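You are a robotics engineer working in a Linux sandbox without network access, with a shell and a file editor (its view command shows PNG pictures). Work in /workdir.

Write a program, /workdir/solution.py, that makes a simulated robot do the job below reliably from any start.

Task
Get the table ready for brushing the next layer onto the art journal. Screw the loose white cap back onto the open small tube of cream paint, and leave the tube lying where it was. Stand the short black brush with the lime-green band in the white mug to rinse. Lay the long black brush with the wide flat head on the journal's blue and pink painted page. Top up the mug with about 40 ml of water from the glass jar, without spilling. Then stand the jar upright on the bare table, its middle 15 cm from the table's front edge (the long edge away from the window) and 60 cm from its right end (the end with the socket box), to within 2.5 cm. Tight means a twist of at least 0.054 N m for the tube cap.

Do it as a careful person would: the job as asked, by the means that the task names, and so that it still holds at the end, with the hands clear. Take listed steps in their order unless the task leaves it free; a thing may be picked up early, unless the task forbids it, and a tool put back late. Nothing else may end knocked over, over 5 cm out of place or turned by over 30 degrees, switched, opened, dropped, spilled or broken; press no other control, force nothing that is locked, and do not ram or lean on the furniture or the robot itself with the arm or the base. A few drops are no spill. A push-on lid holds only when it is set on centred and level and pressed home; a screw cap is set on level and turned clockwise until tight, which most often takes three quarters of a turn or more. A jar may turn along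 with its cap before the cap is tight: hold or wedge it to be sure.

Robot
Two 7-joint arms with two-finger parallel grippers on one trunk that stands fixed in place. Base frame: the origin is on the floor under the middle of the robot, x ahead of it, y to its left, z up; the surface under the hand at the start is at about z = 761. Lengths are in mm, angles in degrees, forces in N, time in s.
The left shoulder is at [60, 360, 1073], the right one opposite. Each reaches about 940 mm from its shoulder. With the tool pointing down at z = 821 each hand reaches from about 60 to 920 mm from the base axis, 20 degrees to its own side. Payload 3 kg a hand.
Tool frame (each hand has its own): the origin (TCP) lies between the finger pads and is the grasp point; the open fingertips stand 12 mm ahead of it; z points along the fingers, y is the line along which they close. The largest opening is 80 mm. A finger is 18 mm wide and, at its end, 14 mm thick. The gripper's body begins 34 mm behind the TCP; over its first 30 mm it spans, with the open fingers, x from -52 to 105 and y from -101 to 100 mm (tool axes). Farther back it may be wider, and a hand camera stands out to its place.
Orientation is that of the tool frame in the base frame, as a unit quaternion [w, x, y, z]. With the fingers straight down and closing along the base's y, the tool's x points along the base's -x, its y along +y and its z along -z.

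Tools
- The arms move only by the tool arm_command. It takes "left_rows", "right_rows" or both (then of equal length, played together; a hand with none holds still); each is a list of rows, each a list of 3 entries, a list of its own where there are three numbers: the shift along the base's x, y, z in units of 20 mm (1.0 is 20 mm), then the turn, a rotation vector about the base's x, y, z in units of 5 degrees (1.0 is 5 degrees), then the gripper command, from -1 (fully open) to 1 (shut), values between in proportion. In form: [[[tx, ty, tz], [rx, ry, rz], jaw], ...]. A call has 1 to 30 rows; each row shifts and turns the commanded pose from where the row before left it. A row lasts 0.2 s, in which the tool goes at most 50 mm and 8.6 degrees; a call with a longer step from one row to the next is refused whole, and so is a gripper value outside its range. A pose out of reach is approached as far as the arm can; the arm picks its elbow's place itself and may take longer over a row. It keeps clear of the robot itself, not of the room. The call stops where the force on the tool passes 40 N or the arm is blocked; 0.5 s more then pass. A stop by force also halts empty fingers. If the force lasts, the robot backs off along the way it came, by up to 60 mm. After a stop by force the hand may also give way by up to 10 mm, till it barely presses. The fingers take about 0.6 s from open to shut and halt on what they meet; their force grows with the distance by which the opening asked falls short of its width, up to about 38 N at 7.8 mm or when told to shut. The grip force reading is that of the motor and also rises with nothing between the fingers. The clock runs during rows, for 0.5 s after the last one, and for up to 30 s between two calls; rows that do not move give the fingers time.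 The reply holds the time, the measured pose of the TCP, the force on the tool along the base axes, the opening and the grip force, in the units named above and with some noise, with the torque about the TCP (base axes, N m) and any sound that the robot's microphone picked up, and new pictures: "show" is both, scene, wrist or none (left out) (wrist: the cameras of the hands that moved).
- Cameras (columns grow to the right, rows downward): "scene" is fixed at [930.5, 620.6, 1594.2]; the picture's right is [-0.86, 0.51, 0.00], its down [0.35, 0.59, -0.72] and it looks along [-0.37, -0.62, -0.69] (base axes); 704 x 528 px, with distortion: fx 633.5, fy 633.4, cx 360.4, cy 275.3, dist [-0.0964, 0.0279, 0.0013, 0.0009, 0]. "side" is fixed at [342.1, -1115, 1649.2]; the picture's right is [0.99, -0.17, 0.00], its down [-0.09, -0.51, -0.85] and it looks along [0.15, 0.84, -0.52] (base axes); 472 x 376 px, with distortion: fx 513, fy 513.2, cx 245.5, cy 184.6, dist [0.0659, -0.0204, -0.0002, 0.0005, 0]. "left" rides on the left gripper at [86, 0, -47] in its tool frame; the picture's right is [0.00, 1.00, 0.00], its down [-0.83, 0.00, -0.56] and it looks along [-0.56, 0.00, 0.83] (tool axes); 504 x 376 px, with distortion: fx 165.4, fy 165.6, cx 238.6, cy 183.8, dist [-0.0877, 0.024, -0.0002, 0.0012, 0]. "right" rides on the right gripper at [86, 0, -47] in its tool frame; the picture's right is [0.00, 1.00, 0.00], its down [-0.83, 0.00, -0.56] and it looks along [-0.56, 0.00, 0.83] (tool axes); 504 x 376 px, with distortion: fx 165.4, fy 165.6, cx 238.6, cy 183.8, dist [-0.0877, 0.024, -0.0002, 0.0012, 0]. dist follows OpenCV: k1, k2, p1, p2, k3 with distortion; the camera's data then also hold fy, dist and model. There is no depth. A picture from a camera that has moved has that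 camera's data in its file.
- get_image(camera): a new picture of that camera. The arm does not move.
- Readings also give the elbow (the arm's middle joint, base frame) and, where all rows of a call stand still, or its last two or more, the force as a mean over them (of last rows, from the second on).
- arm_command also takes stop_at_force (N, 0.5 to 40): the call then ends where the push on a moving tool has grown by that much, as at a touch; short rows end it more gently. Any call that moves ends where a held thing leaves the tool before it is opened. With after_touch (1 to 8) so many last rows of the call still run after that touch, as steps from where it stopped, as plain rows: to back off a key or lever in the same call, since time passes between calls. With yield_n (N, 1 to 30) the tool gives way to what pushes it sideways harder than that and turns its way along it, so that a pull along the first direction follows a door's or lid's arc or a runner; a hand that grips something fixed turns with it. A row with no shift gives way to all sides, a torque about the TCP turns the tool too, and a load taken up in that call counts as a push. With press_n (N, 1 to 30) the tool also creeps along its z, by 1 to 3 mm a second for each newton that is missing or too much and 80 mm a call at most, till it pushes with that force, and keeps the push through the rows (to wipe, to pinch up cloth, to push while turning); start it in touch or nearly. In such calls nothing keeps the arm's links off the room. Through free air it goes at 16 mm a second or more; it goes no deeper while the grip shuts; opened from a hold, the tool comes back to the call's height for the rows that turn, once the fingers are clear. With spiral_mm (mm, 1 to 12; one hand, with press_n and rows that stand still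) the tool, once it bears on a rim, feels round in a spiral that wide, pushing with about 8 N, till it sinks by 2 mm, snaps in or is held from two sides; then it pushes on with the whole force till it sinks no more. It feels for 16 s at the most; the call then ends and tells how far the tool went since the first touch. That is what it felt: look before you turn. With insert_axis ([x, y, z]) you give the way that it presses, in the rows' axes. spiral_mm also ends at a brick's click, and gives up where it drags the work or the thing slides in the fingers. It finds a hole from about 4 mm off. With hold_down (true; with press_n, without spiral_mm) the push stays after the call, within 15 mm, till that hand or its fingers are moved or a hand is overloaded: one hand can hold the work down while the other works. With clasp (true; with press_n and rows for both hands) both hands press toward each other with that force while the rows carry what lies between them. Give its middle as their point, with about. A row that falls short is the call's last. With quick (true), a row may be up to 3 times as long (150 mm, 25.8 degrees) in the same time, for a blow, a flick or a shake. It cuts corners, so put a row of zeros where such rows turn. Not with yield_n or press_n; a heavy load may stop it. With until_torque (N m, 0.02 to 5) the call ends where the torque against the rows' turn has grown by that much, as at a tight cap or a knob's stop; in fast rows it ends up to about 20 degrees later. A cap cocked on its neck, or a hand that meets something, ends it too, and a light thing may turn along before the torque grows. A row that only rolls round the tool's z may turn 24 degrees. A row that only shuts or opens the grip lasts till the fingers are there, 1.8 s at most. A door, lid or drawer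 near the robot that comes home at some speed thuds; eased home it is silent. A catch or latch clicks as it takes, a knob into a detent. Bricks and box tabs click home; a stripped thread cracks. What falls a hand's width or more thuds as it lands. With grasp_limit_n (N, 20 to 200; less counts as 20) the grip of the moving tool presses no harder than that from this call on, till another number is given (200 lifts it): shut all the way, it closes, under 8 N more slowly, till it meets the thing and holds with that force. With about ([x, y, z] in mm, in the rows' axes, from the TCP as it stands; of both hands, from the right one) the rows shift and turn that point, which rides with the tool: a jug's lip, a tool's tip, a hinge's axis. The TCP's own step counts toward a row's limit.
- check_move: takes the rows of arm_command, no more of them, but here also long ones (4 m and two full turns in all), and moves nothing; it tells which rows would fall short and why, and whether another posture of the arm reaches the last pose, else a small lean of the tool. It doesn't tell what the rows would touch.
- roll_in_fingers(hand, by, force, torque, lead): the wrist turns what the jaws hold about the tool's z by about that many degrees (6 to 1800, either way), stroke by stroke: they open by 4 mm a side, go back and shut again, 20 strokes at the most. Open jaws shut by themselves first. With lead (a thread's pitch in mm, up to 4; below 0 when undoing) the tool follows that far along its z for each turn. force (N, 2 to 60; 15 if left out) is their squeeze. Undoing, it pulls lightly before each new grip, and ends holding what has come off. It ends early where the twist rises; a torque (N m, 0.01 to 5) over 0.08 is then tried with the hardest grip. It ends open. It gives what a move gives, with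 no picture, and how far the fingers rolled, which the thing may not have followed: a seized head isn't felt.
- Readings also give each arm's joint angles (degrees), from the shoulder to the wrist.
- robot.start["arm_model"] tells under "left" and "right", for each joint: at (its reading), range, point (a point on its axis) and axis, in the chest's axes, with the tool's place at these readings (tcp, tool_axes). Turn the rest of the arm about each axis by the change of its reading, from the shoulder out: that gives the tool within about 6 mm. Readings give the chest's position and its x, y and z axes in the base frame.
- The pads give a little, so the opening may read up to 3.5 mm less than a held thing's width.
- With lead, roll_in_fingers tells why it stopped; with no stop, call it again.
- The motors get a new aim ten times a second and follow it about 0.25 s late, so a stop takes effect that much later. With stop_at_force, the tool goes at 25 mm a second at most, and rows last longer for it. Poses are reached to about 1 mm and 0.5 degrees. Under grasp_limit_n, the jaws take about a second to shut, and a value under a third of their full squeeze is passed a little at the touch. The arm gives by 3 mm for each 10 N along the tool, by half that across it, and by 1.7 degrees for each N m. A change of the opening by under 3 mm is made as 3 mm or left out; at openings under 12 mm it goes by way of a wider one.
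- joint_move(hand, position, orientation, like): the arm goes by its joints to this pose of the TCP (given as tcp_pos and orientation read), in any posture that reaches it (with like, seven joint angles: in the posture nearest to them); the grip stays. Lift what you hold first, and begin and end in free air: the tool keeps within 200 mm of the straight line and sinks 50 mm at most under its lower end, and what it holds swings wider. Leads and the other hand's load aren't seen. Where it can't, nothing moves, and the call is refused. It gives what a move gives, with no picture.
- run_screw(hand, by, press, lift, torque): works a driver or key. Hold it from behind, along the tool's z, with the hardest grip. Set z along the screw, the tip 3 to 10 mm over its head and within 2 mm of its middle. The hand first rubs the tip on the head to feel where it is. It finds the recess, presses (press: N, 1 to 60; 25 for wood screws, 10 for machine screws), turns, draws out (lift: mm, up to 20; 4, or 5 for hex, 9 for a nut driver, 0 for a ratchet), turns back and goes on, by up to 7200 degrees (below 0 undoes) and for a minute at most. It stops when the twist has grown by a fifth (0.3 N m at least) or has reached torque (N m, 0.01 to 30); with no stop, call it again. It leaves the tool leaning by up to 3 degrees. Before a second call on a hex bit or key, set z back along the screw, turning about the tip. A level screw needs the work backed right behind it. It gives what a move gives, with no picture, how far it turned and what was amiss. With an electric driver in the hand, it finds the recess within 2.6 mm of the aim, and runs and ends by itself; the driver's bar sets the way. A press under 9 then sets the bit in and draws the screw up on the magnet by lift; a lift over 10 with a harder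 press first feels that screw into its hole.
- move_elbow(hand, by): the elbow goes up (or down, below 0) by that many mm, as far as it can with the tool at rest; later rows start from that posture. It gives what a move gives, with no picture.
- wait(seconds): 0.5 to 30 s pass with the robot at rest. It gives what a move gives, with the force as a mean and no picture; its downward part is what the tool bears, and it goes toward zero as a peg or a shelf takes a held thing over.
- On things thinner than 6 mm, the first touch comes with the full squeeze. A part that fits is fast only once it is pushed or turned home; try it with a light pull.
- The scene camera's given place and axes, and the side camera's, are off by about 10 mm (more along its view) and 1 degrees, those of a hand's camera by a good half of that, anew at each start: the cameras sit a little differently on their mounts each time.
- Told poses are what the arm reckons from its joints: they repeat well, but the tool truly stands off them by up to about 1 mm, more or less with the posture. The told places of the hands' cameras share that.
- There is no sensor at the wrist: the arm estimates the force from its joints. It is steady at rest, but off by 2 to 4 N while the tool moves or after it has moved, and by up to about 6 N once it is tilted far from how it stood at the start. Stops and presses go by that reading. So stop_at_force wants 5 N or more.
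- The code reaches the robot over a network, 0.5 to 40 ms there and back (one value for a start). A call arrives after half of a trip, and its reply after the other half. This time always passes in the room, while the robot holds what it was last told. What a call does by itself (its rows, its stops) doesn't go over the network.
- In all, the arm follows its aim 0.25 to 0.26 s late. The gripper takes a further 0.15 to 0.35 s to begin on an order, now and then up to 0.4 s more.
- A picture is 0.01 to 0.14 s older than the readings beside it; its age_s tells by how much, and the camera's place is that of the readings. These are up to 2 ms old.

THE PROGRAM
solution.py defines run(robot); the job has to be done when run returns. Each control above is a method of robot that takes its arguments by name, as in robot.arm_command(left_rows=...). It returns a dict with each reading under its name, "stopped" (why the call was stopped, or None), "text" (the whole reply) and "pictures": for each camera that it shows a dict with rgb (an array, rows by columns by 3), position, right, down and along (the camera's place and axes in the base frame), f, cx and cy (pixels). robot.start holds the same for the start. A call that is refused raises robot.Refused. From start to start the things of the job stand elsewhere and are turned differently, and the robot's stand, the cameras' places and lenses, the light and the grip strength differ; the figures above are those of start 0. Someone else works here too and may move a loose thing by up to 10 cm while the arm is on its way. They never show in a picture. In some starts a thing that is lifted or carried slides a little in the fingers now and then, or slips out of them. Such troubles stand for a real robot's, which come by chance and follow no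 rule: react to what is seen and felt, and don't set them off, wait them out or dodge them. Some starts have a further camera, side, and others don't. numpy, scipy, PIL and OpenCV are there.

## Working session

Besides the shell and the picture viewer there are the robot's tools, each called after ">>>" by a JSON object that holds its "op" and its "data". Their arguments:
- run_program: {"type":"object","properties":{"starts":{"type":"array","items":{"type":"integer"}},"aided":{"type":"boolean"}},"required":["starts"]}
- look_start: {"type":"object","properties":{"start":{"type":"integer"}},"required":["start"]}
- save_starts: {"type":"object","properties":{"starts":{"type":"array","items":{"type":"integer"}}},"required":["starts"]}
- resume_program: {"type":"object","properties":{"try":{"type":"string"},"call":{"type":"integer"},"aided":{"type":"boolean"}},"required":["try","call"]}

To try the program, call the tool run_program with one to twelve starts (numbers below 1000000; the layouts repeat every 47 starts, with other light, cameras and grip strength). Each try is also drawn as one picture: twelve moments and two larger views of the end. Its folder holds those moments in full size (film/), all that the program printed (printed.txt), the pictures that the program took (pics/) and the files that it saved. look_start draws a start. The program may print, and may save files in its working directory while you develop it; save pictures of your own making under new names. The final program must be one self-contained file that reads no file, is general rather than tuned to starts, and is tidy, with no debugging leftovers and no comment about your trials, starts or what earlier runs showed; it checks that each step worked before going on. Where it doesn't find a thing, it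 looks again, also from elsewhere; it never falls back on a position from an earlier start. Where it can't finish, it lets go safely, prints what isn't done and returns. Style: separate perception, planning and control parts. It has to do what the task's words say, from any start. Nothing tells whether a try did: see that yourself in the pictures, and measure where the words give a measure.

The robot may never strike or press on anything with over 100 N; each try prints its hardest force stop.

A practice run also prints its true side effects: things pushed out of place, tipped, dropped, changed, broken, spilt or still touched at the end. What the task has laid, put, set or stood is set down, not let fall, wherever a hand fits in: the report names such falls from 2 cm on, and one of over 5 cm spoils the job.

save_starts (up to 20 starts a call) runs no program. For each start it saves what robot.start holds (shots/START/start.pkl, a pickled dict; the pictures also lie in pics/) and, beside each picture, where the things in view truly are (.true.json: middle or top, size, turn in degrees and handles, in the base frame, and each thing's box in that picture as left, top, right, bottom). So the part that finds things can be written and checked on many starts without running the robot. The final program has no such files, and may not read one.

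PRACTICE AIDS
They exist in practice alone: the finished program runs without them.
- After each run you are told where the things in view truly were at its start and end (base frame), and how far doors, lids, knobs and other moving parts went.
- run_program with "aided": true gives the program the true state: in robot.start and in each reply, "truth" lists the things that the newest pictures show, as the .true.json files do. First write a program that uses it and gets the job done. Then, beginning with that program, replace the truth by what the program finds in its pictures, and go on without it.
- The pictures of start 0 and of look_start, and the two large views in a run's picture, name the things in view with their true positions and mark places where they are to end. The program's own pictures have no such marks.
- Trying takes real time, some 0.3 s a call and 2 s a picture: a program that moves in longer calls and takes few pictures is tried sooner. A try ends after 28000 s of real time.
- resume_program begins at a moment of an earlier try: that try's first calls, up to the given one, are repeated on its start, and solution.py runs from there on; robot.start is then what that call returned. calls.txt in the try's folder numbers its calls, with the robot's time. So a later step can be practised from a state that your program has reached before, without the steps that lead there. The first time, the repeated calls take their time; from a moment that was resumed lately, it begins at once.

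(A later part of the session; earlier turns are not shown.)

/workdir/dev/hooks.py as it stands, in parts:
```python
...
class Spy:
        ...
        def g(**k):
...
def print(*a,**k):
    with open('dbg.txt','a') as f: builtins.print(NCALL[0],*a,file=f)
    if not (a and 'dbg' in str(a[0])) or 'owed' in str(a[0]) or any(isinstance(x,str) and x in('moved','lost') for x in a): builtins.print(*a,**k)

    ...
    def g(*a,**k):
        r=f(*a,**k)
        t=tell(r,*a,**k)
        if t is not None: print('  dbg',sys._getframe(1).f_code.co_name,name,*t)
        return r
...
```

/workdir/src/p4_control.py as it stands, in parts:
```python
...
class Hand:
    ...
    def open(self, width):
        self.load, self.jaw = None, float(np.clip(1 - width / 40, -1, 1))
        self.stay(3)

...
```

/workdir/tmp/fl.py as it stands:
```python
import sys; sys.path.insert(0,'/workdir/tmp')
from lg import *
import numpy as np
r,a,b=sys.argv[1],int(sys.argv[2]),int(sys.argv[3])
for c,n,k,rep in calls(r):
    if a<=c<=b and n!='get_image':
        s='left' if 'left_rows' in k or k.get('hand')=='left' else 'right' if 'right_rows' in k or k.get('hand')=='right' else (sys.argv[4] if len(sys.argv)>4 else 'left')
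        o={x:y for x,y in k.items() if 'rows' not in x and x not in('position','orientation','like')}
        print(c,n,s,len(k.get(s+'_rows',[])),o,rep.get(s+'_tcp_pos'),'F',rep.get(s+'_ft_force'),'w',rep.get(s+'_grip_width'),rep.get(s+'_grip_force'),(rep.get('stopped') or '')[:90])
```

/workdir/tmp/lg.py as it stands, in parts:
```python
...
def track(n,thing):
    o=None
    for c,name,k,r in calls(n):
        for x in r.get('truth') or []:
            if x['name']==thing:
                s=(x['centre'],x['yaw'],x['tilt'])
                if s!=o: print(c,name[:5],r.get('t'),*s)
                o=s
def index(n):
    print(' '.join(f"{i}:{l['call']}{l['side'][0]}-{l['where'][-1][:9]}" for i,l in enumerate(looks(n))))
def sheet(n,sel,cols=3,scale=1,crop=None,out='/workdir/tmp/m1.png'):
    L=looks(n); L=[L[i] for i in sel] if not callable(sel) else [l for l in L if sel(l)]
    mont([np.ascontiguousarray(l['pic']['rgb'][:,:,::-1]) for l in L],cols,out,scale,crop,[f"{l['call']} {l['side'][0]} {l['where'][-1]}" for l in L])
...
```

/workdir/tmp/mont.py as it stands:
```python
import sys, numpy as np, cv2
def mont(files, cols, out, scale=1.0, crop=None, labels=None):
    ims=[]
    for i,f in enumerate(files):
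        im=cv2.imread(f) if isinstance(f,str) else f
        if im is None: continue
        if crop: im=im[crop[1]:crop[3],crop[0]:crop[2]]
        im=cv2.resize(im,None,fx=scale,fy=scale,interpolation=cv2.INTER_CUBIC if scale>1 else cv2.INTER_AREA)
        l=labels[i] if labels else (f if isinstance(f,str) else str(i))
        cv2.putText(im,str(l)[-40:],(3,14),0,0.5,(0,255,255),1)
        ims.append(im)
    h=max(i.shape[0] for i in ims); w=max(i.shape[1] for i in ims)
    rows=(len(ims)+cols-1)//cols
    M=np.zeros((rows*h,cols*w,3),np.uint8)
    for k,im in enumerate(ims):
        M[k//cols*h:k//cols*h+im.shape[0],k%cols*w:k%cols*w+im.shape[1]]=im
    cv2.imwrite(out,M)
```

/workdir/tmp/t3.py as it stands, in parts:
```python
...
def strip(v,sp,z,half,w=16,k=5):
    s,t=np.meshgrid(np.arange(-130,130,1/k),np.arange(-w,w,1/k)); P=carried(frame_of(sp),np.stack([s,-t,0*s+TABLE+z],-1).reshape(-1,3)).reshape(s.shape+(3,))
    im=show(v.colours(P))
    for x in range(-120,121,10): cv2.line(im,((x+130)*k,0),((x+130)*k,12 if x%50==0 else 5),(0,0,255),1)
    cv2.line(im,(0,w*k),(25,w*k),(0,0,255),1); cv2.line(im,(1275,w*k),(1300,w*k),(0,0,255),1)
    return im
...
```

```bash
cd /workdir; grep -v "best_fit" runs/043_start118/dbg.txt | cut -c1-190 | sed -n 8,90p; python tmp/fl.py 43_118 116 136 right | cut -c1-200
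```

```text
92   dbg screw_on call 453.0
100   dbg put_tube_home feel left 2.0
105   dbg follow relocate mug lost Spot(x=912.0, y=-45.599999999999994, yaw=117.0)
115   MOVED lime-banded brush [688.0, -21.0, 766.0] 1.0 -> [741.0, -38.0, 766.0] 7.0 call 115 hands [-338.  551.  345.] [-58.  -9. 140.]
117   dbg follow relocate short brush moved Spot(x=746.2, y=-37.79999999999998, yaw=6.957344655159996)
128   dbg fetch_brush brush_grip short brush [152.  12. 180.   0.   0.] [-0.  0.  0.]
130   dbg reach_beside_brush feel right 5.5
131   STOP 131 arm_command stopped in row 3 (right hand): the held thing left the tool; the commanded pose is now the measured one
132 trouble: stopped in row 3 (right hand): the held thing left the tool; the commanded pose is now the measured one
188   dbg fetch_brush brush_grip short brush [152.  12. 180.   0.   0.] [-0.  0.  0.]
190   dbg reach_beside_brush feel right 5.4
191   dbg fetch_brush shut right 0.0 0.0
206   dbg fetch_brush brush_grip short brush [152.  12. 180.   0.   0.] [-0.  0.  0.]
208   dbg reach_beside_brush feel right 5.4
209   dbg fetch_brush shut right 0.0 16.7
224   dbg fetch_brush brush_grip short brush [152.  12. 180.   0.   0.] [-0.  0.  0.]
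226   dbg reach_beside_brush feel right 5.4
227   STOP 227 arm_command stopped in row 3 (right hand): the held thing left the tool; the commanded pose is now the measured one
228 trouble: stopped in row 3 (right hand): the held thing left the tool; the commanded pose is now the measured one
284   dbg fetch_brush brush_grip short brush [152.  12. 180.   0.   0.] [-0.  0.  0.]
286   dbg reach_beside_brush feel right 5.4
287   STOP 287 arm_command stopped in row 2 (right hand): the held thing left the tool; the commanded pose is now the measured one
288 trouble: stopped in row 2 (right hand): the held thing left the tool; the commanded pose is now the measured one
344   dbg fetch_brush brush_grip short brush [152.  12. 180.   0.   0.] [-0.  0.  0.]
346   dbg reach_beside_brush feel right 5.2
347   STOP 347 arm_command stopped in row 3 (right hand): the held thing left the tool; the commanded pose is now the measured one
348 trouble: stopped in row 3 (right hand): the held thing left the tool; the commanded pose is now the measured one
404   dbg fetch_brush brush_grip short brush [152.  12. 180.   0.   0.] [-0.  0.  0.]
406   dbg reach_beside_brush feel right 5.5
407   dbg fetch_brush shut right 0.0 4.0
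422   dbg fetch_brush brush_grip short brush [152.  12. 180.   0.   0.] [-0.1  1.   0. ]
424   dbg reach_beside_brush feel right 5.3
425   dbg fetch_brush shut right 4.8 25.8
428   STOP 428 arm_command stopped in row 4 (right hand): the held thing left the tool; the commanded pose is now the measured one
429 trouble: the short brush slipped out of the fingers
485   dbg fetch_brush brush_grip short brush [152.  12. 180.   0.   0.] [-0.  0.  0.]
487   dbg reach_beside_brush feel right 5.5
488   dbg fetch_brush shut right 4.8 26.4
491   STOP 491 arm_command stopped in row 2 (right hand): the force on the tool passed its limit at 40 N (the readings are from after the stop); the commanded pose is now the measured one
491 trouble: the short brush slipped out of the fingers
547   dbg fetch_brush brush_grip short brush [152.  12. 180.   0.   0.] [-0.  0.  0.]
549   dbg reach_beside_brush feel right 5.3
550   dbg fetch_brush shut right 4.8 26.3
555   SOUND 555 heard: thud
555   STOP 555 joint_move stopped (right hand): the held thing left the tool; the commanded pose is now the measured one
556 trouble: the short brush slipped out of the fingers
611   dbg fetch_brush brush_grip short brush [152.  12. 180.   0.   0.] [-0.  0. -0.]
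613   dbg reach_beside_brush feel right 5.4
614   dbg fetch_brush shut right 5.2 26.4
619 trouble: the right hand could not rise
625   dbg lay_brush feel right 0.5
686   dbg fetch_brush brush_grip short brush [152.  12. 180.   0.   0.] [0. 0. 0.]
688   dbg reach_beside_brush feel right 2.0
689   dbg fetch_brush shut right 5.6 19.3
704   dbg stand_short_brush feel right 0.4
722   dbg fetch_brush brush_grip long brush [ 60. -12.   0.   0.   0.] [ 0.  0. -0.]
724   dbg reach_beside_brush feel right 2.8
725   dbg fetch_brush shut right 11.6 16.0
741   dbg lay_brush feel right -0.3
753   dbg lay_long_brush feel left 4.2
771   dbg water_in_jar water_level 74.5
774   dbg water_in_jar water_level 74.2
777   dbg water_in_jar water_level 73.4
778   dbg owed 40.0 239.3
792   dbg fetch feel right 0.5
793   dbg fetch shut right 72.8 18.1
794   dbg fetch shut right 72.4 25.9
797   dbg check_jar find_held_jar [ 1.8 -0.6 -0.4]
801   dbg check_jar find_held_jar [-0.1  0.2 -0.2]
804   dbg check_jar find_held_jar [ 0.6 -0.   0.5]
812   dbg put_jar_at_goal find_held_jar [-0.6 -0.4  0.2]
815   dbg stand_jar feel right 7.0
837   dbg water_in_jar water_level 60.9
840   dbg water_in_jar water_level 60.9
843   dbg water_in_jar water_level 61.0
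844   dbg owed -4.1 195.1
846 all done
846 cpu 259
116 wait right 0 {'seconds': 0.5} [629.8, -29.6, 815.6] F [0.0, 0.7, -1.6] w 22.4 0.0 
118 arm_command right 11 {} [630.2, -29.5, 1091.0] F [1.5, 1.2, -0.4] w 22.4 0.0 
119 joint_move right 0 {'hand': 'right'} [682.0, -45.5, 1090.6] F [-0.9, 0.3, -0.4] w 22.4 0.0 
120 arm_command right 3 {} [681.7, -45.6, 1090.6] F [-1.1, 0.6, 0.0] w 22.4 0.2 
121 wait right 0 {'seconds': 0.5} [681.7, -45.6, 1090.6] F [-1.1, 0.6, 0.0] w 22.4 0.0 
123 arm_command right 7 {} [681.0, -45.6, 905.9] F [-0.1, 0.3, 1.5] w 22.4 0.1 
124 wait right 0 {'seconds': 0.5} [681.1, -45.7, 906.0] F [0.0, 0.2, 0.9] w 22.4 0.0 
126 arm_command right 5 {} [682.5, -45.7, 815.3] F [0.1, -0.2, 0.7] w 22.4 0.0 
127 wait right 0 {'seconds': 0.5} [682.5, -46.0, 815.1] F [-0.1, -0.4, 0.5] w 22.4 0.0 
129 arm_command right 3 {} [682.2, -45.4, 791.5] F [-0.3, 1.2, 0.0] w 22.4 0.2 
130 arm_command right 16 {'stop_at_force': 5.0} [682.4, -45.1, 776.9] F [-1.3, 0.9, 1.0] w 22.4 0.1 stopped in row 14 (right hand): the force on the tool changed by as much as was asked; the
131 arm_command right 3 {'grasp_limit_n': 20} [682.5, -44.4, 780.2] F [-1.2, 0.5, 2.1] w 0.0 9.5 stopped in row 3 (right hand): the held thing left the tool; the commanded pose is now the
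132 wait right 0 {'seconds': 1.5} [682.6, -44.5, 780.2] F [-1.1, 0.5, 1.8] w 0.0 9.7 
133 arm_command right 12 {} [682.9, -44.8, 1090.9] F [1.2, 0.6, -1.0] w 0.0 10.3 
134 joint_move right 0 {'hand': 'right'} [349.6, -530.1, 1111.0] F [0.9, 0.2, 0.1] w 0.0 9.9 
135 joint_move left 0 {'hand': 'left'} [410.1, 250.0, 1090.5] F [-2.1, 0.0, 0.0] w 65.6 0.0 
136 arm_command left 3 {} [409.9, 249.8, 1090.8] F [-1.9, 0.0, 0.2] w 79.6 0.1 
```

```bash
cd /workdir; python - <<'E'
import sys; sys.path.insert(0,'tmp')
from lg import *
track('43_118','lime-banded brush')
E
```

```text
1 joint 1.8 [688.0, -21.0, 766.0] 1.0 1
115 arm_c 259.2 [741.0, -38.0, 766.0] 7.0 0
131 arm_c 280.6 [741.0, -37.0, 766.0] 7.0 41
132 wait 282.6 [741.0, -37.0, 765.0] 7.0 42
133 arm_c 285.6 [741.0, -37.0, 765.0] 7.0 45
191 arm_c 394.3 [741.0, -36.0, 765.0] 8.0 45
192 arm_c 396.2 [741.0, -36.0, 765.0] 7.0 45
209 arm_c 418.1 [742.0, -36.0, 765.0] 8.0 45
210 arm_c 420.1 [742.0, -36.0, 765.0] 6.0 45
227 arm_c 442.1 [742.0, -36.0, 765.0] 4.0 42
229 arm_c 447.1 [742.0, -36.0, 765.0] 5.0 45
287 arm_c 553.5 [743.0, -36.0, 765.0] 4.0 44
288 wait 555.5 [743.0, -36.0, 765.0] 4.0 43
289 arm_c 558.5 [743.0, -36.0, 765.0] 4.0 45
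347 arm_c 668.9 [743.0, -37.0, 765.0] 3.0 45
407 arm_c 784.5 [743.0, -36.0, 765.0] 3.0 45
408 arm_c 786.5 [743.0, -28.0, 765.0] 4.0 53
425 arm_c 808.9 [743.0, -30.0, 765.0] 4.0 59
428 arm_c 811.0 [743.0, -31.0, 765.0] 3.0 53
488 arm_c 925.8 [743.0, -31.0, 765.0] 4.0 56
491 arm_c 927.8 [743.0, -32.0, 765.0] 4.0 54
492 arm_c 930.9 [743.0, -32.0, 765.0] 4.0 53
550 arm_c 1034.9 [743.0, -32.0, 765.0] 4.0 56
553 arm_c 1037.7 [743.0, -32.0, 805.0] 4.0 56
554 arm_c 1040.8 [738.0, -34.0, 1075.0] 4.0 56
555 joint 1044.4 [707.0, -90.0, 769.0] -139.0 61
613 arm_c 1151.5 [708.0, -89.0, 769.0] -139.0 61
614 arm_c 1153.5 [708.0, -89.0, 768.0] -138.0 55
615 wait 1154.5 [708.0, -89.0, 768.0] -139.0 54
617 arm_c 1156.3 [708.0, -89.0, 805.0] -138.0 47
618 arm_c 1158.4 [706.0, -90.0, 954.0] -138.0 47
619 arm_c 1159.4 [706.0, -90.0, 956.0] -138.0 47
620 arm_c 1161.5 [657.0, -113.0, 1075.0] -138.0 48
621 joint 1164.0 [462.0, -190.0, 1075.0] -90.0 48
622 arm_c 1166.0 [462.0, -192.0, 893.0] -90.0 47
623 arm_c 1166.9 [462.0, -191.0, 804.0] -90.0 48
624 arm_c 1169.0 [462.0, -191.0, 777.0] -90.0 47
625 arm_c 1172.0 [462.0, -191.0, 764.0] -90.0 48
626 arm_c 1173.5 [462.0, -191.0, 764.0] -90.0 53
689 arm_c 1285.1 [462.0, -191.0, 764.0] -90.0 51
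692 arm_c 1287.9 [462.0, -191.0, 804.0] -90.0 51
693 arm_c 1291.2 [462.0, -190.0, 1078.0] -89.0 51
694 joint 1292.9 [686.0, -105.0, 1076.0] -111.0 50
695 wait 1294.0 [686.0, -105.0, 1075.0] -111.0 50
697 arm_c 1296.2 [912.0, 2.0, 959.0] -91.0 59
700 arm_c 1298.0 [911.0, 2.0, 959.0] -91.0 59
701 wait 1299.0 [911.0, 2.0, 958.0] -91.0 59
703 arm_c 1304.2 [912.0, -23.0, 860.0] -91.0 59
704 arm_c 1306.4 [911.0, -25.0, 852.0] -92.0 58
705 arm_c 1308.1 [911.0, -24.0, 843.0] -91.0 53
```

```bash
cd /workdir; python - <<'E'
import sys; sys.path.insert(0,'tmp')
from lg import *
sheet('43_118',lambda l:l['call'] in (125,128,422,426,611,615),cols=3,scale=1.2)
import glob,re,collections
rows=[]
for d in sorted(glob.glob('runs/03[5-9]_*')+glob.glob('runs/04[03]_*')):
    try: L=open(d+'/dbg.txt').read().split('\n')
    except: continue
    for i,l in enumerate(L):
        if 'fetch_brush brush_grip' in l:
            nxt=L[i+1:i+8]; g=[];w=None
            for x in nxt:
                if 'reach_beside' in x: g.append(float(x.split()[-1]))
                else: w=x; break
            rows.append((g[-1] if g else None,d[5:],l.split('brush_grip')[1].strip(),g,w.split('dbg')[-1][:50] if w else None))
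rows=[r for r in rows if r[0] is not None]
print(len(rows), np.percentile([r[0] for r in rows],[5,25,50,75,90,95]))
for r in sorted(rows)[::-1][:40]: print(r[1:])
E
```

```text
124 [2.5   3.4   3.7   5.3   5.8   6.085]
('037_start70', 'short brush [152.   0.   0.   0.   0.] [0.1 1.  0. ]', [6.9], ' fetch_brush shut right 4.9 23.4')
('037_start72', 'short brush [152.   0.   0.   0.   0.] [-0.  1.  0.]', [13.2, 6.7], ' fetch_brush shut left 5.6 18.7')
('039_start100', 'short brush [152.   0.   0.   0.   0.] [-0.  1.  0.]', [13.0, 6.5], ' fetch_brush shut right 5.7 17.2')
('039_start98', 'short brush [152.   0.   0.   0.   0.] [-0.  0.  0.]', [6.4], ' fetch_brush shut left 5.8 19.0')
('037_start94', 'short brush [152.   0.   0.   0.   0.] [-0.  0.  0.]', [6.3], ' fetch_brush shut left 5.7 23.3')
('039_start102', 'short brush [152.   0.   0.   0.   0.] [-0.  0.  0.]', [6.2], ' fetch_brush shut right 5.5 20.3')
('043_start121', 'short brush [152.   0.   0.   0.   0.] [-0.  1.  0.]', [12.4, 6.1], ' fetch_brush shut left 5.7 21.9')
('043_start117', 'short brush [152.   0.   0.   0.   0.] [0.1 1.  0. ]', [6.0], ' fetch_brush shut right 5.7 17.0')
('040_start104', 'short brush [152.   0.   0.   0.   0.] [-0.  1.  0.]', [12.6, 6.0], ' fetch_brush shut right 5.8 15.9')
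('039_start95', 'short brush [152.   0.   0.   0.   0.] [-0.  1.  0.]', [12.6, 6.0], ' fetch_brush shut right 5.5 21.0')
('037_start74', 'short brush [152.   0.   0.   0.   0.] [-0.  1.  0.]', [12.6, 6.0], ' fetch_brush shut right 4.7 22.2')
('037_start79', 'short brush [152.   0.   0.   0.   0.] [-0.  1.  0.]', [12.3, 12.2, 5.9], ' fetch_brush shut left 4.8 20.5')
('043_start122', 'short brush [152.   0.   0.   0.   0.] [-0.  1.  0.]', [12.6, 5.8], ' fetch_brush shut right 5.5 20.8')
('040_start112', 'short brush [152.   0.   0.   0.   0.] [0. 0. 0.]', [5.8], ' fetch_brush shut right 5.9 15.9')
('040_start109', 'short brush [152.   0.   0.   0.   0.] [-0.  1.  0.]', [12.3, 5.8], ' fetch_brush shut left 4.7 20.5')
('040_start108', 'short brush [152.   0.   0.   0.   0.] [-0.  0.  0.]', [5.8], ' fetch_brush shut left 5.8 20.8')
('037_start71', 'short brush [152.  12. 180.   0.   0.] [-0.  1.  0.]', [5.8], ' fetch_brush shut right 4.8 21.0')
('043_start126', 'short brush [152.   0.   0.   0.   0.] [-0.  1.  0.]', [12.3, 5.7], ' fetch_brush shut left 5.5 22.0')
('043_start119', 'short brush [152.   0.   0.   0.   0.] [-0.  1.  0.]', [12.2, 5.7], ' fetch_brush shut right 5.7 17.4')
('037_start75', 'short brush [152.   0.   0.   0.   0.] [-0.  1.  0.]', [12.6, 5.7], ' fetch_brush shut right 5.5 20.0')
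('039_start157', 'long brush [110. -12.   0.   0.   0.] [-0.  0. -0.]', [5.6], ' fetch_brush shut right 10.9 21.4')
('043_start118', 'short brush [152.  12. 180.   0.   0.] [-0.  0.  0.]', [5.5], '131   STOP 131 arm_command stopped in row 3 (right')
('043_start118', 'short brush [152.  12. 180.   0.   0.] [-0.  0.  0.]', [5.5], ' fetch_brush shut right 4.8 26.4')
('043_start118', 'short brush [152.  12. 180.   0.   0.] [-0.  0.  0.]', [5.5], ' fetch_brush shut right 0.0 4.0')
('043_start118', 'short brush [152.  12. 180.   0.   0.] [-0.  0. -0.]', [5.4], ' fetch_brush shut right 5.2 26.4')
('043_start118', 'short brush [152.  12. 180.   0.   0.] [-0.  0.  0.]', [5.4], '287   STOP 287 arm_command stopped in row 2 (right')
('043_start118', 'short brush [152.  12. 180.   0.   0.] [-0.  0.  0.]', [5.4], '227   STOP 227 arm_command stopped in row 3 (right')
('043_start118', 'short brush [152.  12. 180.   0.   0.] [-0.  0.  0.]', [5.4], ' fetch_brush shut right 0.0 16.7')
('043_start118', 'short brush [152.  12. 180.   0.   0.] [-0.  0.  0.]', [5.4], ' fetch_brush shut right 0.0 0.0')
('040_start110', 'long brush [110. -12.   0.   0.   0.] [-0.  0. -0.]', [5.4], ' fetch_brush shut right 10.8 18.6')
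('043_start118', 'short brush [152.  12. 180.   0.   0.] [-0.1  1.   0. ]', [5.3], ' fetch_brush shut right 4.8 25.8')
('043_start118', 'short brush [152.  12. 180.   0.   0.] [-0.  0.  0.]', [5.3], ' fetch_brush shut right 4.8 26.3')
('039_start110', 'long brush [110. -12.   0.   0.   0.] [-0.  0. -0.]', [5.3], ' fetch_brush shut right 11.2 19.1')
('043_start120', 'long brush [110. -12.   0.   0.   0.] [-0.  0. -0.]', [5.2], ' fetch_brush shut right 8.8 20.0')
('043_start118', 'short brush [152.  12. 180.   0.   0.] [-0.  0.  0.]', [5.2], '347   STOP 347 arm_command stopped in row 3 (right')
('043_start120', 'short brush [152.   0.   0.   0.   0.] [-0.  0.  0.]', [5.0], ' fetch_brush shut right 5.9 17.1')
('039_start101', 'short brush [152.  12.   0.   0.   0.] [-0.  1.  0.]', [12.0, 4.6], ' fetch_brush shut left 5.8 19.2')
('039_start100', 'long brush [ 85. -12.   0.   0.   0.] [-0.  0. -0.]', [4.4], ' fetch_brush shut right 10.6 18.9')
('039_start110', 'short brush [90.  0.  0.  0.  0.] [-0.  0. -0.]', [4.3], ' fetch_brush shut left 7.9 17.6')
('037_start74', 'long brush [110.   0.   0.   0.   0.] [0. 0. 0.]', [4.3], ' fetch_brush shut left 10.9 18.1')
```

View /workdir/tmp/m1.png

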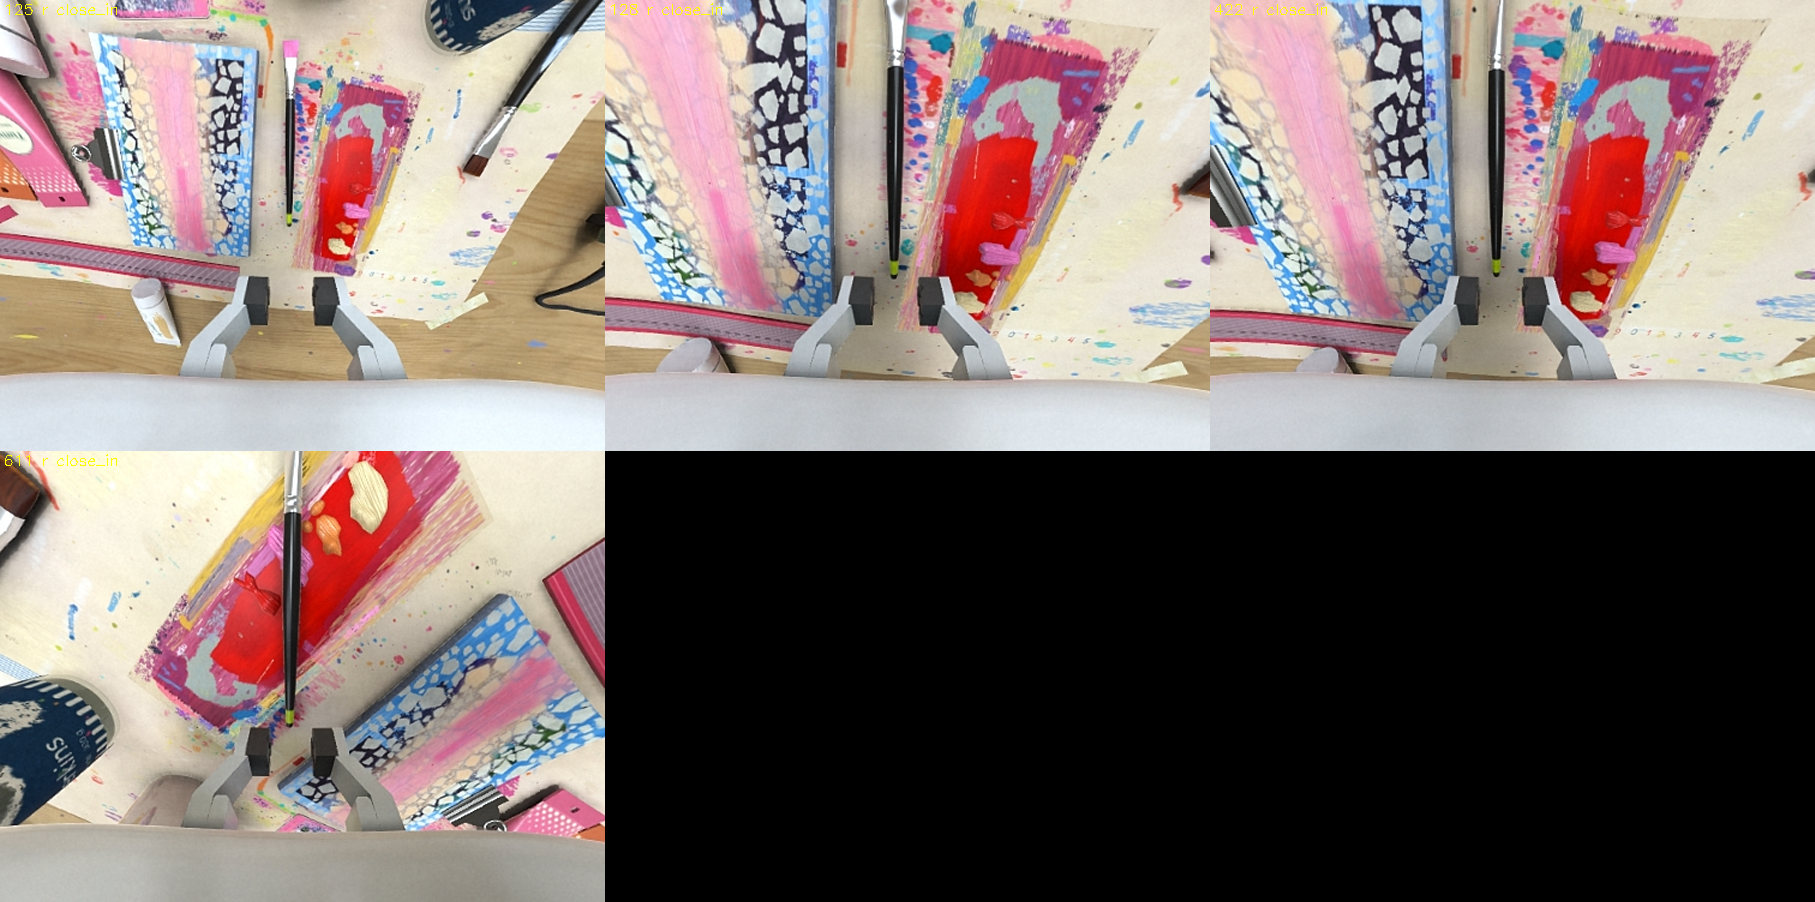

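```bash
cd /workdir; grep -n "def plan_any_brush_grip" -B3 -A75 src/p3_planning.py | sed -n 1,130p; grep -n "class Scene" -A32 src/*.py | cut -d- -f3- | cut -c1-170
```

```text
577-                           lambda arm, held: plan_standing(arm, scene, held, azimuth_costs, relief))
578-
579-
580:def plan_any_brush_grip(arms, scene, name):
581-    """Takes an awkwardly placed brush wherever the fingers fit, to lay it aside."""
582-    return plan_brush_grip(arms, scene, name, [90.0, 70, 50, 30, 110, 130, 150], lambda reach: ((reach - 90) / 40) ** 2,
583-                           lambda arm, held: plan_laying_aside(arm, scene, name, held), (0, 20, -20, 35, -35, 48, -48, 60, -60))
584-
585-
586-def plan_raking(arms, scene, name):
587-    """Draws a brush that lies across the limit of reach nearer, with one of the spread fingers set down behind it."""
588-    brush, relief, opening = scene.things[name], Relief(scene, [name]), 80.0
589-    side, slant, pitch, along, distance = combinations([90.0, -90], [4.0, -4, 30, -30], [15.0, 22, 30, 37],
590-                                                       [0.0, 15, -15, 30, -30, 45, -45], [75.0, 50, 30])
591-    outward, axes = heading(brush.yaw + side), tool_axes(brush.yaw + side + slant, pitch, 180)
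592-    heels = points_at(-FINGER_HALF_WIDTH, [-opening / 2, opening / 2], FINGER_TIP) @ np.swapaxes(axes, 1, 2)
593-    far_heel = heels[np.arange(len(heels)), np.einsum("nki,ni->nk", heels, outward).argmax(1)]
594-    finals = pose(brush.point(TABLE + 0.8, along) + outward * 10 - far_heel, axes)
595-    drawn = shifted(finals, -outward * distance[:, None])
596-    rod = rod_points(brush.point(TABLE + BRUSH_RADIUS[name], np.array([0.5, -0.5]) * BRUSH_LENGTH[name]))
597-    cost = (pitch / 25) ** 2 + np.abs(along) / 30 + np.abs(slant) / 30 + (75 - distance) / 20
598-
599-    def options(arm):
600-        poses = descent(arm, finals, shifted(finals, UP * 40)) | {"drawn": drawn, "lifted": shifted(drawn, UP * 110)}
601-        nearer = ((finals[:, :3, 3] - arm.shoulder) * outward).sum(1) > 0
602-        return Options(arm, poses, np.where(nearer, cost, np.inf), opening, "final",
603-                       carried(np.linalg.inv(finals), rod), ("final", "drawn"))
604-
605-    return cheapest(feasible_routes(options(arm), relief, size=100) for arm in arms.values())
606-
607-
608-def plan_long_brush_grip(arms, scene):
609-    return plan_brush_grip(arms, scene, "long brush", [110.0, 85, 135, 60, 160, 185], lambda reach: ((reach - 110) / 35) ** 2,
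610-                           lambda arm, held: plan_laying_on_page(arm, scene, held), (0, 20, -20, 35, -35))
611-
612-
613-def jar_grips(yaw, pitch):
614-    """Tool poses on the jar's body with the camera on top, in the frame of the jar's base."""
615-    short = 4.0 + (90 - pitch) / 7
616-    return pose(UP * JAR_GRIP_HEIGHT - np.asarray(short)[..., None] * heading(yaw), tool_axes(yaw, pitch, 180))
617-
618-
619-def tipped_jar(scene, direction, tilt, in_jar, aside, back=14.0, least=20.0):
620-    """Tool poses that hold the jar's lip over the mug, as low as hand and jar can go.
621-
622-    The jar's x axis points the way that it tips; in_jar is the tool's pose in the jar's frame.
623-    """
624-    lean = turn([0, 1, 0], tilt)
625-    offset = np.stack(np.broadcast_arrays(-back, aside, 0.0), -1)
626-    tipped = pose(offset - lean @ JAR_LIP, lean)
627-    height = least
628-    for points in (carried(tipped, JAR_SHELL), carried(tipped @ in_jar, POURING_HAND)):
629-        over_mug = np.linalg.norm(points[..., :2], axis=-1) < MUG_RADIUS + 6
630-        height = np.maximum(height, 7 - np.where(over_mug, points[..., 2], np.inf).min(-1))
631-    return pose(scene.things["mug"].point(TABLE + MUG_HEIGHT + height), turn(UP, direction)) @ tipped @ in_jar
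632-
633-
634-def pouring_options(arm, scene):
635-    """Ways to take the jar from the side and tip it over the mug by rolling the hand."""
636-    jar, mug = (scene.things[name].point(TABLE) for name in ("jar", "mug"))
637-    pitch, way, slant, oblique, aside = combinations(
638-        [76.0, 83, 90], [-1.0, 1], [0.0, -15, 15, -30, 30, -45, 45, -60, 60, -75, 75], [0.0, 15, 30], [0.0, 12])
639-    direction = yaw_of(mug - arm.shoulder) + slant + way * (90 - oblique)
640-    in_jar, sideways = jar_grips(-way * (90 - oblique), pitch), way * aside
641-    tipped = {"leaning": tipped_jar(scene, direction, 0 * pitch + LEANING_TILT, in_jar, sideways, **LEANING)}
642-    for name, tilt in POURING_TILTS.items():
643-        tipped[name] = tipped_jar(scene, direction, 0 * pitch + tilt, in_jar, sideways)
644-    fall = carried(tipped["flowing"] @ np.linalg.inv(in_jar), JAR_LIP[None])[:, 0, 2] - TABLE - MUG_HEIGHT
645-    cost = np.abs(slant) / 90 + oblique / 60 + aside / 20 + (fall - 20) / 15
646-    index, swerve, lift = combinations(np.arange(len(cost)), [0.0, -20, 20, -40, 40, -60, 60, -85, 85], JAR_LIFTS)
647-    grips = shifted(jar_grips(yaw_of(jar - arm.shoulder) + swerve, pitch[index]), jar)
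648-    forward, lifts = heading(yaw_of(grips[:, :3, 2])), lift[:, None] * UP
649-    near = shifted(grips, UP * 15 - 52 * forward)
650-    beside = pose(mug - 120 * heading(direction), turn(UP, direction)) @ in_jar
651-    poses = {"entry": overhead(arm, near, TABLE + TRAVEL_HEIGHT), "above": shifted(near, UP * 95 - 10 * forward),
652-             "near": near, "final": grips, "lifted": shifted(grips, lifts), "beside": shifted(beside[index], lifts)}
653-    return Options(arm, poses | entries(tipped, index), cost[index] + np.abs(swerve) / 60 + lift / 100, 80, "peak",
654-                   carried(np.linalg.inv(in_jar), JAR_SHELL)[index], ("lifted", "beside", *tipped),
655-                   entries({"direction": direction, "aside": sideways, "held": in_jar}, index),
src/p1_geometry.py:67:class Scene:
    """All that is known of the table."""
    things: dict = field(default_factory=dict)
    clutter: np.ndarray = None
    capped: bool = False
    standing_brush: np.ndarray = None
    jar_goal: Spot = None


def unit(v):
    v = np.asarray(v, float)
    return v / np.maximum(np.linalg.norm(v, axis=-1, keepdims=True), 1e-9)


def wrap(degrees):
    return (degrees + 180.0) % 360.0 - 180.0


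def heading(yaw):
    a = np.radians(yaw)
    return np.stack([np.cos(a), np.sin(a), np.zeros_like(a)], -1)


def yaw_of(v):
    return np.degrees(np.arctan2(v[..., 1], v[..., 0]))


def rotation(vector):
    """Rotation matrices from rotation vectors in degrees."""
    vector = np.asarray(vector, float)
    return Rotation.from_rotvec(np.radians(vector).reshape(-1, 3)).as_matrix().reshape(vector.shape + (3,))
```

```bash
cd /workdir; sed -n 548,579p src/p3_planning.py; python tmp/fl.py 43_118 404 430 right | cut -c1-170;  python tmp/fl.py 43_118 486 492 right | cut -c1-170; python tmp/fl.py 43_118 548 556 right | cut -c1-170; python tmp/fl.py 43_118 612 620 right | cut -c1-250; python tmp/fl.py 43_122 118 126 right | cut -c1-170
```

```text
    finals = pose(ends[:, 0] - axes @ held[0], axes)
    centred = scene.things["mug"].point(TABLE + MUG_HEIGHT + 20) - ends[:, 0]
    near, clear = shifted(finals, centred), shifted(finals, -32 * axes[..., 2])
    inward = axes[..., 1] * np.sign(((arm.shoulder - ends[:, 1]) * axes[..., 1]).sum(1, keepdims=True))
    poses = {"entry": overhead(arm, near, TABLE + TRAVEL_HEIGHT + 30), "near": near, "final": finals,
             "clear": clear, "away": shifted(clear, UP * 90), "aside": shifted(clear, UP * 100 + inward * [80, 80, 0])}
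    cost = azimuth_costs[index] + (31 - lean) / 10 + np.where(axes[:, 2, 2] > -0.1, np.inf, 1.5 * (1 + axes[:, 2, 2]))
    return Options(arm, poses, cost, 30, "final", np.tile(rod_points(held), (len(cost), 1, 1)), ("entry", "near"),
                   {"ends": ends, "azimuth": azimuth, "lean": lean})


def plan_standing(arm, scene, held, azimuth_costs, relief=None):
    relief = relief or Relief(scene, ["short brush"])
    return cheapest([feasible_routes(standing_options(arm, scene, held, azimuth_costs), relief)])


def plan_brush_grip(arms, scene, name, from_tip, cost_of, sequel, skews=(0.0,)):
    """The cheapest pinch of a brush, given a planner for what is then done with it."""
    relief = Relief(scene, [name])
    routes = [route for arm in arms.values() for skew in skews
              for route in feasible_routes(brush_grip_options(arm, scene, relief, name, from_tip, cost_of, skew), relief, size=250)]
    return with_sequel(routes, lambda route: (route.side, *route.notes["shape"]),
                       lambda route: sequel(arms[route.side], route.notes["held"]))


def plan_short_brush_grip(arms, scene, azimuth_costs):
    """Takes the short brush near the end of its handle, so that it can be stood in the mug."""
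    relief = Relief(scene, ["short brush"])
    return plan_brush_grip(arms, scene, "short brush", [152.0, 140, 162], lambda reach: abs(reach - 152) / 15,
                           lambda arm, held: plan_standing(arm, scene, held, azimuth_costs, relief))


405 arm_command right 3 {} [684.5, -40.7, 791.1] F [-0.2, 1.1, -1.6] w 21.2 0.0 
406 arm_command right 16 {'stop_at_force': 5.0} [684.5, -40.3, 776.9] F [0.0, 1.0, -0.5] w 21.2 0.0 stopped in row 14 (right hand): the force on the tool changed by as mu
407 arm_command right 3 {'grasp_limit_n': 20} [684.5, -39.7, 780.1] F [-1.8, 0.1, 4.9] w 0.0 4.0 
408 arm_command right 3 {} [684.4, -39.6, 780.3] F [-1.1, 0.3, -0.6] w 22.0 0.0 
409 arm_command right 9 {} [684.4, -40.9, 902.3] F [-0.5, 0.7, -0.8] w 22.0 0.0 
410 wait right 0 {'seconds': 0.5} [684.4, -40.8, 902.0] F [-0.6, 0.8, -0.8] w 22.0 0.0 
412 arm_command right 7 {} [683.3, -42.0, 1091.0] F [-0.3, 1.2, 0.7] w 22.0 0.0 
413 joint_move right 0 {'hand': 'right'} [681.2, -37.2, 1090.5] F [0.1, 1.0, 0.2] w 22.0 0.1 
414 arm_command right 3 {} [681.1, -36.9, 1090.8] F [-0.1, 1.4, 0.1] w 22.0 0.0 
415 wait right 0 {'seconds': 0.5} [681.1, -36.9, 1090.7] F [0.0, 1.4, 0.2] w 22.0 0.0 
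417 arm_command right 7 {} [685.0, -35.5, 905.7] F [-1.1, 1.0, 0.4] w 22.0 0.1 
418 wait right 0 {'seconds': 0.5} [685.3, -35.7, 905.5] F [-0.8, 1.3, 0.6] w 22.0 0.1 
420 arm_command right 5 {} [684.8, -34.3, 815.6] F [0.5, 0.9, 0.6] w 22.0 0.0 
421 wait right 0 {'seconds': 0.5} [684.9, -34.3, 815.9] F [0.5, 0.9, 0.4] w 22.0 0.0 
423 arm_command right 3 {} [685.1, -35.0, 791.5] F [0.2, 0.7, 0.0] w 22.0 0.0 
424 arm_command right 16 {'stop_at_force': 5.0} [685.1, -34.5, 776.7] F [0.6, 1.1, 1.6] w 22.0 0.1 stopped in row 15 (right hand): the force on the tool changed by as muc
425 arm_command right 3 {'grasp_limit_n': 20} [685.3, -34.8, 777.0] F [0.3, -0.1, 2.7] w 4.8 25.8 
426 wait right 0 {'seconds': 0.5} [685.3, -34.7, 777.0] F [0.4, 0.0, 2.8] w 4.8 25.9 
428 arm_command right 6 {} [684.7, -35.1, 798.2] F [0.2, 0.1, 1.1] w 0.0 10.1 stopped in row 4 (right hand): the held thing left the tool; the commanded pose is now the
429 wait right 0 {'seconds': 1.5} [684.6, -35.1, 798.1] F [0.3, 0.1, 0.8] w 0.0 10.0 
430 arm_command right 12 {} [681.1, -37.6, 1091.3] F [-0.3, 1.6, 0.0] w 0.0 10.1 
486 arm_command right 3 {} [684.2, -35.3, 791.4] F [-1.6, 1.1, -1.1] w 21.6 0.1 
487 arm_command right 16 {'stop_at_force': 5.0} [684.7, -34.7, 776.9] F [-0.4, 2.0, -0.7] w 21.6 0.0 stopped in row 16 (right hand): the force on the tool changed by as m
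488 arm_command right 3 {'grasp_limit_n': 20} [684.7, -35.1, 777.1] F [0.2, 2.4, -0.4] w 4.8 26.4 
489 wait right 0 {'seconds': 0.5} [684.7, -35.1, 777.1] F [0.2, 2.4, -0.4] w 4.8 25.6 
491 arm_command right 6 {} [684.8, -34.8, 779.7] F [-0.9, 2.1, 2.1] w 0.0 10.6 stopped in row 2 (right hand): the force on the tool passed its limit at 40 N (the reading
492 arm_command right 12 {} [680.7, -37.3, 1089.2] F [-0.2, -0.6, -1.2] w 0.0 10.3 
548 arm_command right 3 {} [685.0, -36.7, 790.5] F [-0.3, -0.2, -1.0] w 21.6 0.0 
549 arm_command right 15 {'stop_at_force': 5.0} [685.2, -36.1, 776.7] F [0.9, -0.1, 1.2] w 21.6 0.0 stopped in row 13 (right hand): the force on the tool changed by as mu
550 arm_command right 3 {'grasp_limit_n': 20} [685.2, -36.3, 776.9] F [0.8, -0.5, 1.2] w 4.8 26.3 
551 wait right 0 {'seconds': 0.5} [685.2, -36.3, 776.9] F [0.7, -0.5, 1.1] w 4.8 25.9 
553 arm_command right 6 {} [685.1, -36.4, 816.6] F [1.9, 0.6, -0.2] w 4.8 26.3 
554 arm_command right 11 {} [681.4, -38.0, 1091.2] F [-0.1, 1.1, -1.4] w 4.8 25.9 
555 joint_move right 0 {'hand': 'right'} [696.3, -68.2, 1120.8] F [0.6, 0.9, 0.4] w 0.0 9.3 stopped (right hand): the held thing left the tool; the commanded pose is now 
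556 wait right 0 {'seconds': 1.5} [696.4, -68.2, 1120.6] F [0.7, 0.9, 0.3] w 0.0 9.5 
612 arm_command right 3 {} [750.9, -50.7, 791.3] F [-0.3, 1.7, 0.7] w 20.8 0.0 
613 arm_command right 16 {'stop_at_force': 5.0} [751.5, -50.1, 776.8] F [-1.0, 1.3, 1.5] w 20.8 0.0 stopped in row 15 (right hand): the force on the tool changed by as much as was asked; the
614 arm_command right 3 {'grasp_limit_n': 20} [751.0, -50.1, 777.3] F [-1.5, 0.1, 2.1] w 5.2 26.4 
615 wait right 0 {'seconds': 0.5} [751.0, -50.1, 777.3] F [-1.4, 0.2, 2.1] w 5.2 25.7 
617 arm_command right 6 {} [751.2, -50.2, 815.8] F [-1.6, 0.8, -0.2] w 4.8 25.6 
618 arm_command right 11 {} [749.4, -50.7, 964.9] F [-0.8, -0.3, -1.4] w 4.8 25.9 
619 arm_command right 6 {} [749.3, -51.2, 967.1] F [-1.1, -1.1, -0.9] w 4.8 26.0 
620 arm_command right 6 {} [699.5, -74.2, 1090.7] F [-0.9, 0.3, -1.2] w 4.8 26.4 
118 arm_command right 3 {} [631.5, -79.7, 788.9] F [-0.4, -1.1, -1.3] w 22.4 0.0 
119 arm_command right 15 {'stop_at_force': 5.0} [631.7, -79.4, 782.4] F [-0.1, -1.1, -0.6] w 22.4 0.1 stopped in row 9 (right hand): the force on the tool changed by as m
120 arm_command right 1 {} [631.3, -79.5, 792.3] F [0.4, 0.5, -1.8] w 22.4 0.1 
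121 arm_command right 2 {} [631.8, -81.2, 790.0] F [-0.4, 0.6, -1.3] w 22.4 0.1 
122 arm_command right 16 {'stop_at_force': 5.0} [631.8, -81.0, 775.6] F [-0.4, -0.1, -1.2] w 22.4 0.1 stopped in row 15 (right hand): the force on the tool changed by as 
123 arm_command right 3 {'grasp_limit_n': 20} [631.7, -81.0, 775.6] F [-0.2, 0.3, -2.3] w 5.5 20.8 
124 wait right 0 {'seconds': 0.5} [631.7, -81.0, 775.6] F [-0.4, 0.2, -2.1] w 5.5 21.2 
126 arm_command right 6 {} [631.5, -81.3, 815.8] F [0.9, -1.2, -3.2] w 5.5 20.7 
```

```bash
cd /workdir; python - <<'E'
import glob,re,collections
rows=[]
for d in sorted(glob.glob('runs/03[2-9]_*')+glob.glob('runs/04[03]_*')):
    try: L=open(d+'/dbg.txt').read().split('\n')
    except: continue
    for i,l in enumerate(L):
        m=re.search(r'dbg (?:fetch_brush brush_grip )?(short brush|long brush) (?:left |right )?\[(.*?)\]',l)
        if not m: continue
        shape=[float(x) for x in m.group(2).split()]
        if len(shape)!=5: continue
        if 'fetch_brush' in l:
            g=[float(x.split()[-1]) for x in L[i+1:i+7] if 'reach_beside' in x and L.index(x)>i]
            g=[];j=i+1
            while 'reach_beside' in L[j]: g.append(float(L[j].split()[-1])); j+=1
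        else:
            j=i-1;g=[]
            if 'gap' in L[j]: g=[float(L[j].split('gap')[1].split()[0])+4]
            j=i
        out='?'
        for x in L[j:j+12]:
            if 'trouble' in x: out=x.split('trouble:')[1][:45]; break
            if x is not L[j] and x is not l and ('stand_short_brush feel' in x or 'lay_brush feel' in x or re.search(r'dbg (fetch_brush brush_grip )?(long|short) brush',x) or 'level' in x): out='ok'; break
        if g: rows.append((m.group(1),shape,g[-1],out,d[5:]))
for name in ('short brush','long brush'):
  for early in (0,1):
    for pit in (0,1):
        R=[r for r in rows if r[0]==name and (r[2]>4.5)==early and (abs(r[1][1])>0)==pit and (r[1][0]>135 or name[0]=='l')]
        print(name,'early' if early else 'down','pitched' if pit else 'straight',len(R),collections.Counter(r[3] for r in R))
        print('    ',[(r[4],r[1][1],r[2],r[3][-24:]) for r in R if r[3]!='ok' and '118' not in r[4]])
E
```

```text
short brush down straight 33 Counter({'ok': 30, ' the short brush did not go down into the mug': 1, ' the long brush is no longer where it was': 1, ' the short brush has swung in the fingers': 1})
     [('032_start21', 0.0, 3.8, 'not go down into the mug'), ('032_start27', 0.0, 3.7, 's no longer where it was'), ('033_start56', 0.0, 3.5, 'has swung in the fingers')]
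short brush down pitched 31 Counter({'ok': 20, ' the short brush has swung in the fingers': 11})
     [('033_start31', 12.0, 3.6, 'has swung in the fingers'), ('033_start31', 12.0, 2.4, 'has swung in the fingers'), ('033_start31', 12.0, 2.7, 'has swung in the fingers'), ('033_start31', 12.0, 2.5, 'has swung in the fingers'), ('033_start31', 12.0, 2.6, 'has swung in the fingers'), ('033_start31', 12.0, 2.6, 'has swung in the fingers'), ('033_start31', 12.0, 2.8, 'has swung in the fingers'), ('033_start31', 12.0, 2.7, 'has swung in the fingers'), ('033_start31', 12.0, 2.6, 'has swung in the fingers'), ('033_start31', 12.0, 2.4, 'has swung in the fingers'), ('033_start31', 12.0, 2.6, 'has swung in the fingers')]
short brush early straight 32 Counter({'ok': 31, ' the short brush slipped out of the fingers': 1})
     [('032_start23', 0.0, 5.8, 'ipped out of the fingers')]
short brush early pitched 15 Counter({'ok': 6, ' the short brush slipped out of the fingers': 4, ' stopped in row 3 (right hand): the held thin': 3, ' stopped in row 2 (right hand): the held thin': 1, ' the right hand could not rise': 1})
     [('033_start55', 12.0, 6.1, 'ipped out of the fingers')]
long brush down straight 57 Counter({'ok': 52, ' the long brush slipped out of the fingers': 5})
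     [('032_start11', 0.0, 4.0, 'ipped out of the fingers'), ('032_start20', 0.0, 3.3, 'ipped out of the fingers'), ('033_start66', 0.0, 3.8, 'ipped out of the fingers'), ('037_start75', 0.0, 3.8, 'ipped out of the fingers'), ('037_start80', 0.0, 3.8, 'ipped out of the fingers')]
long brush down pitched 27 Counter({'ok': 25, ' the long brush slipped out of the fingers': 2})
     [('032_start22', -12.0, 3.5, 'ipped out of the fingers'), ('037_start77', 12.0, 3.4, 'ipped out of the fingers')]
long brush early straight 2 Counter({'ok': 2})
     []
long brush early pitched 5 Counter({'ok': 5})
     []
```

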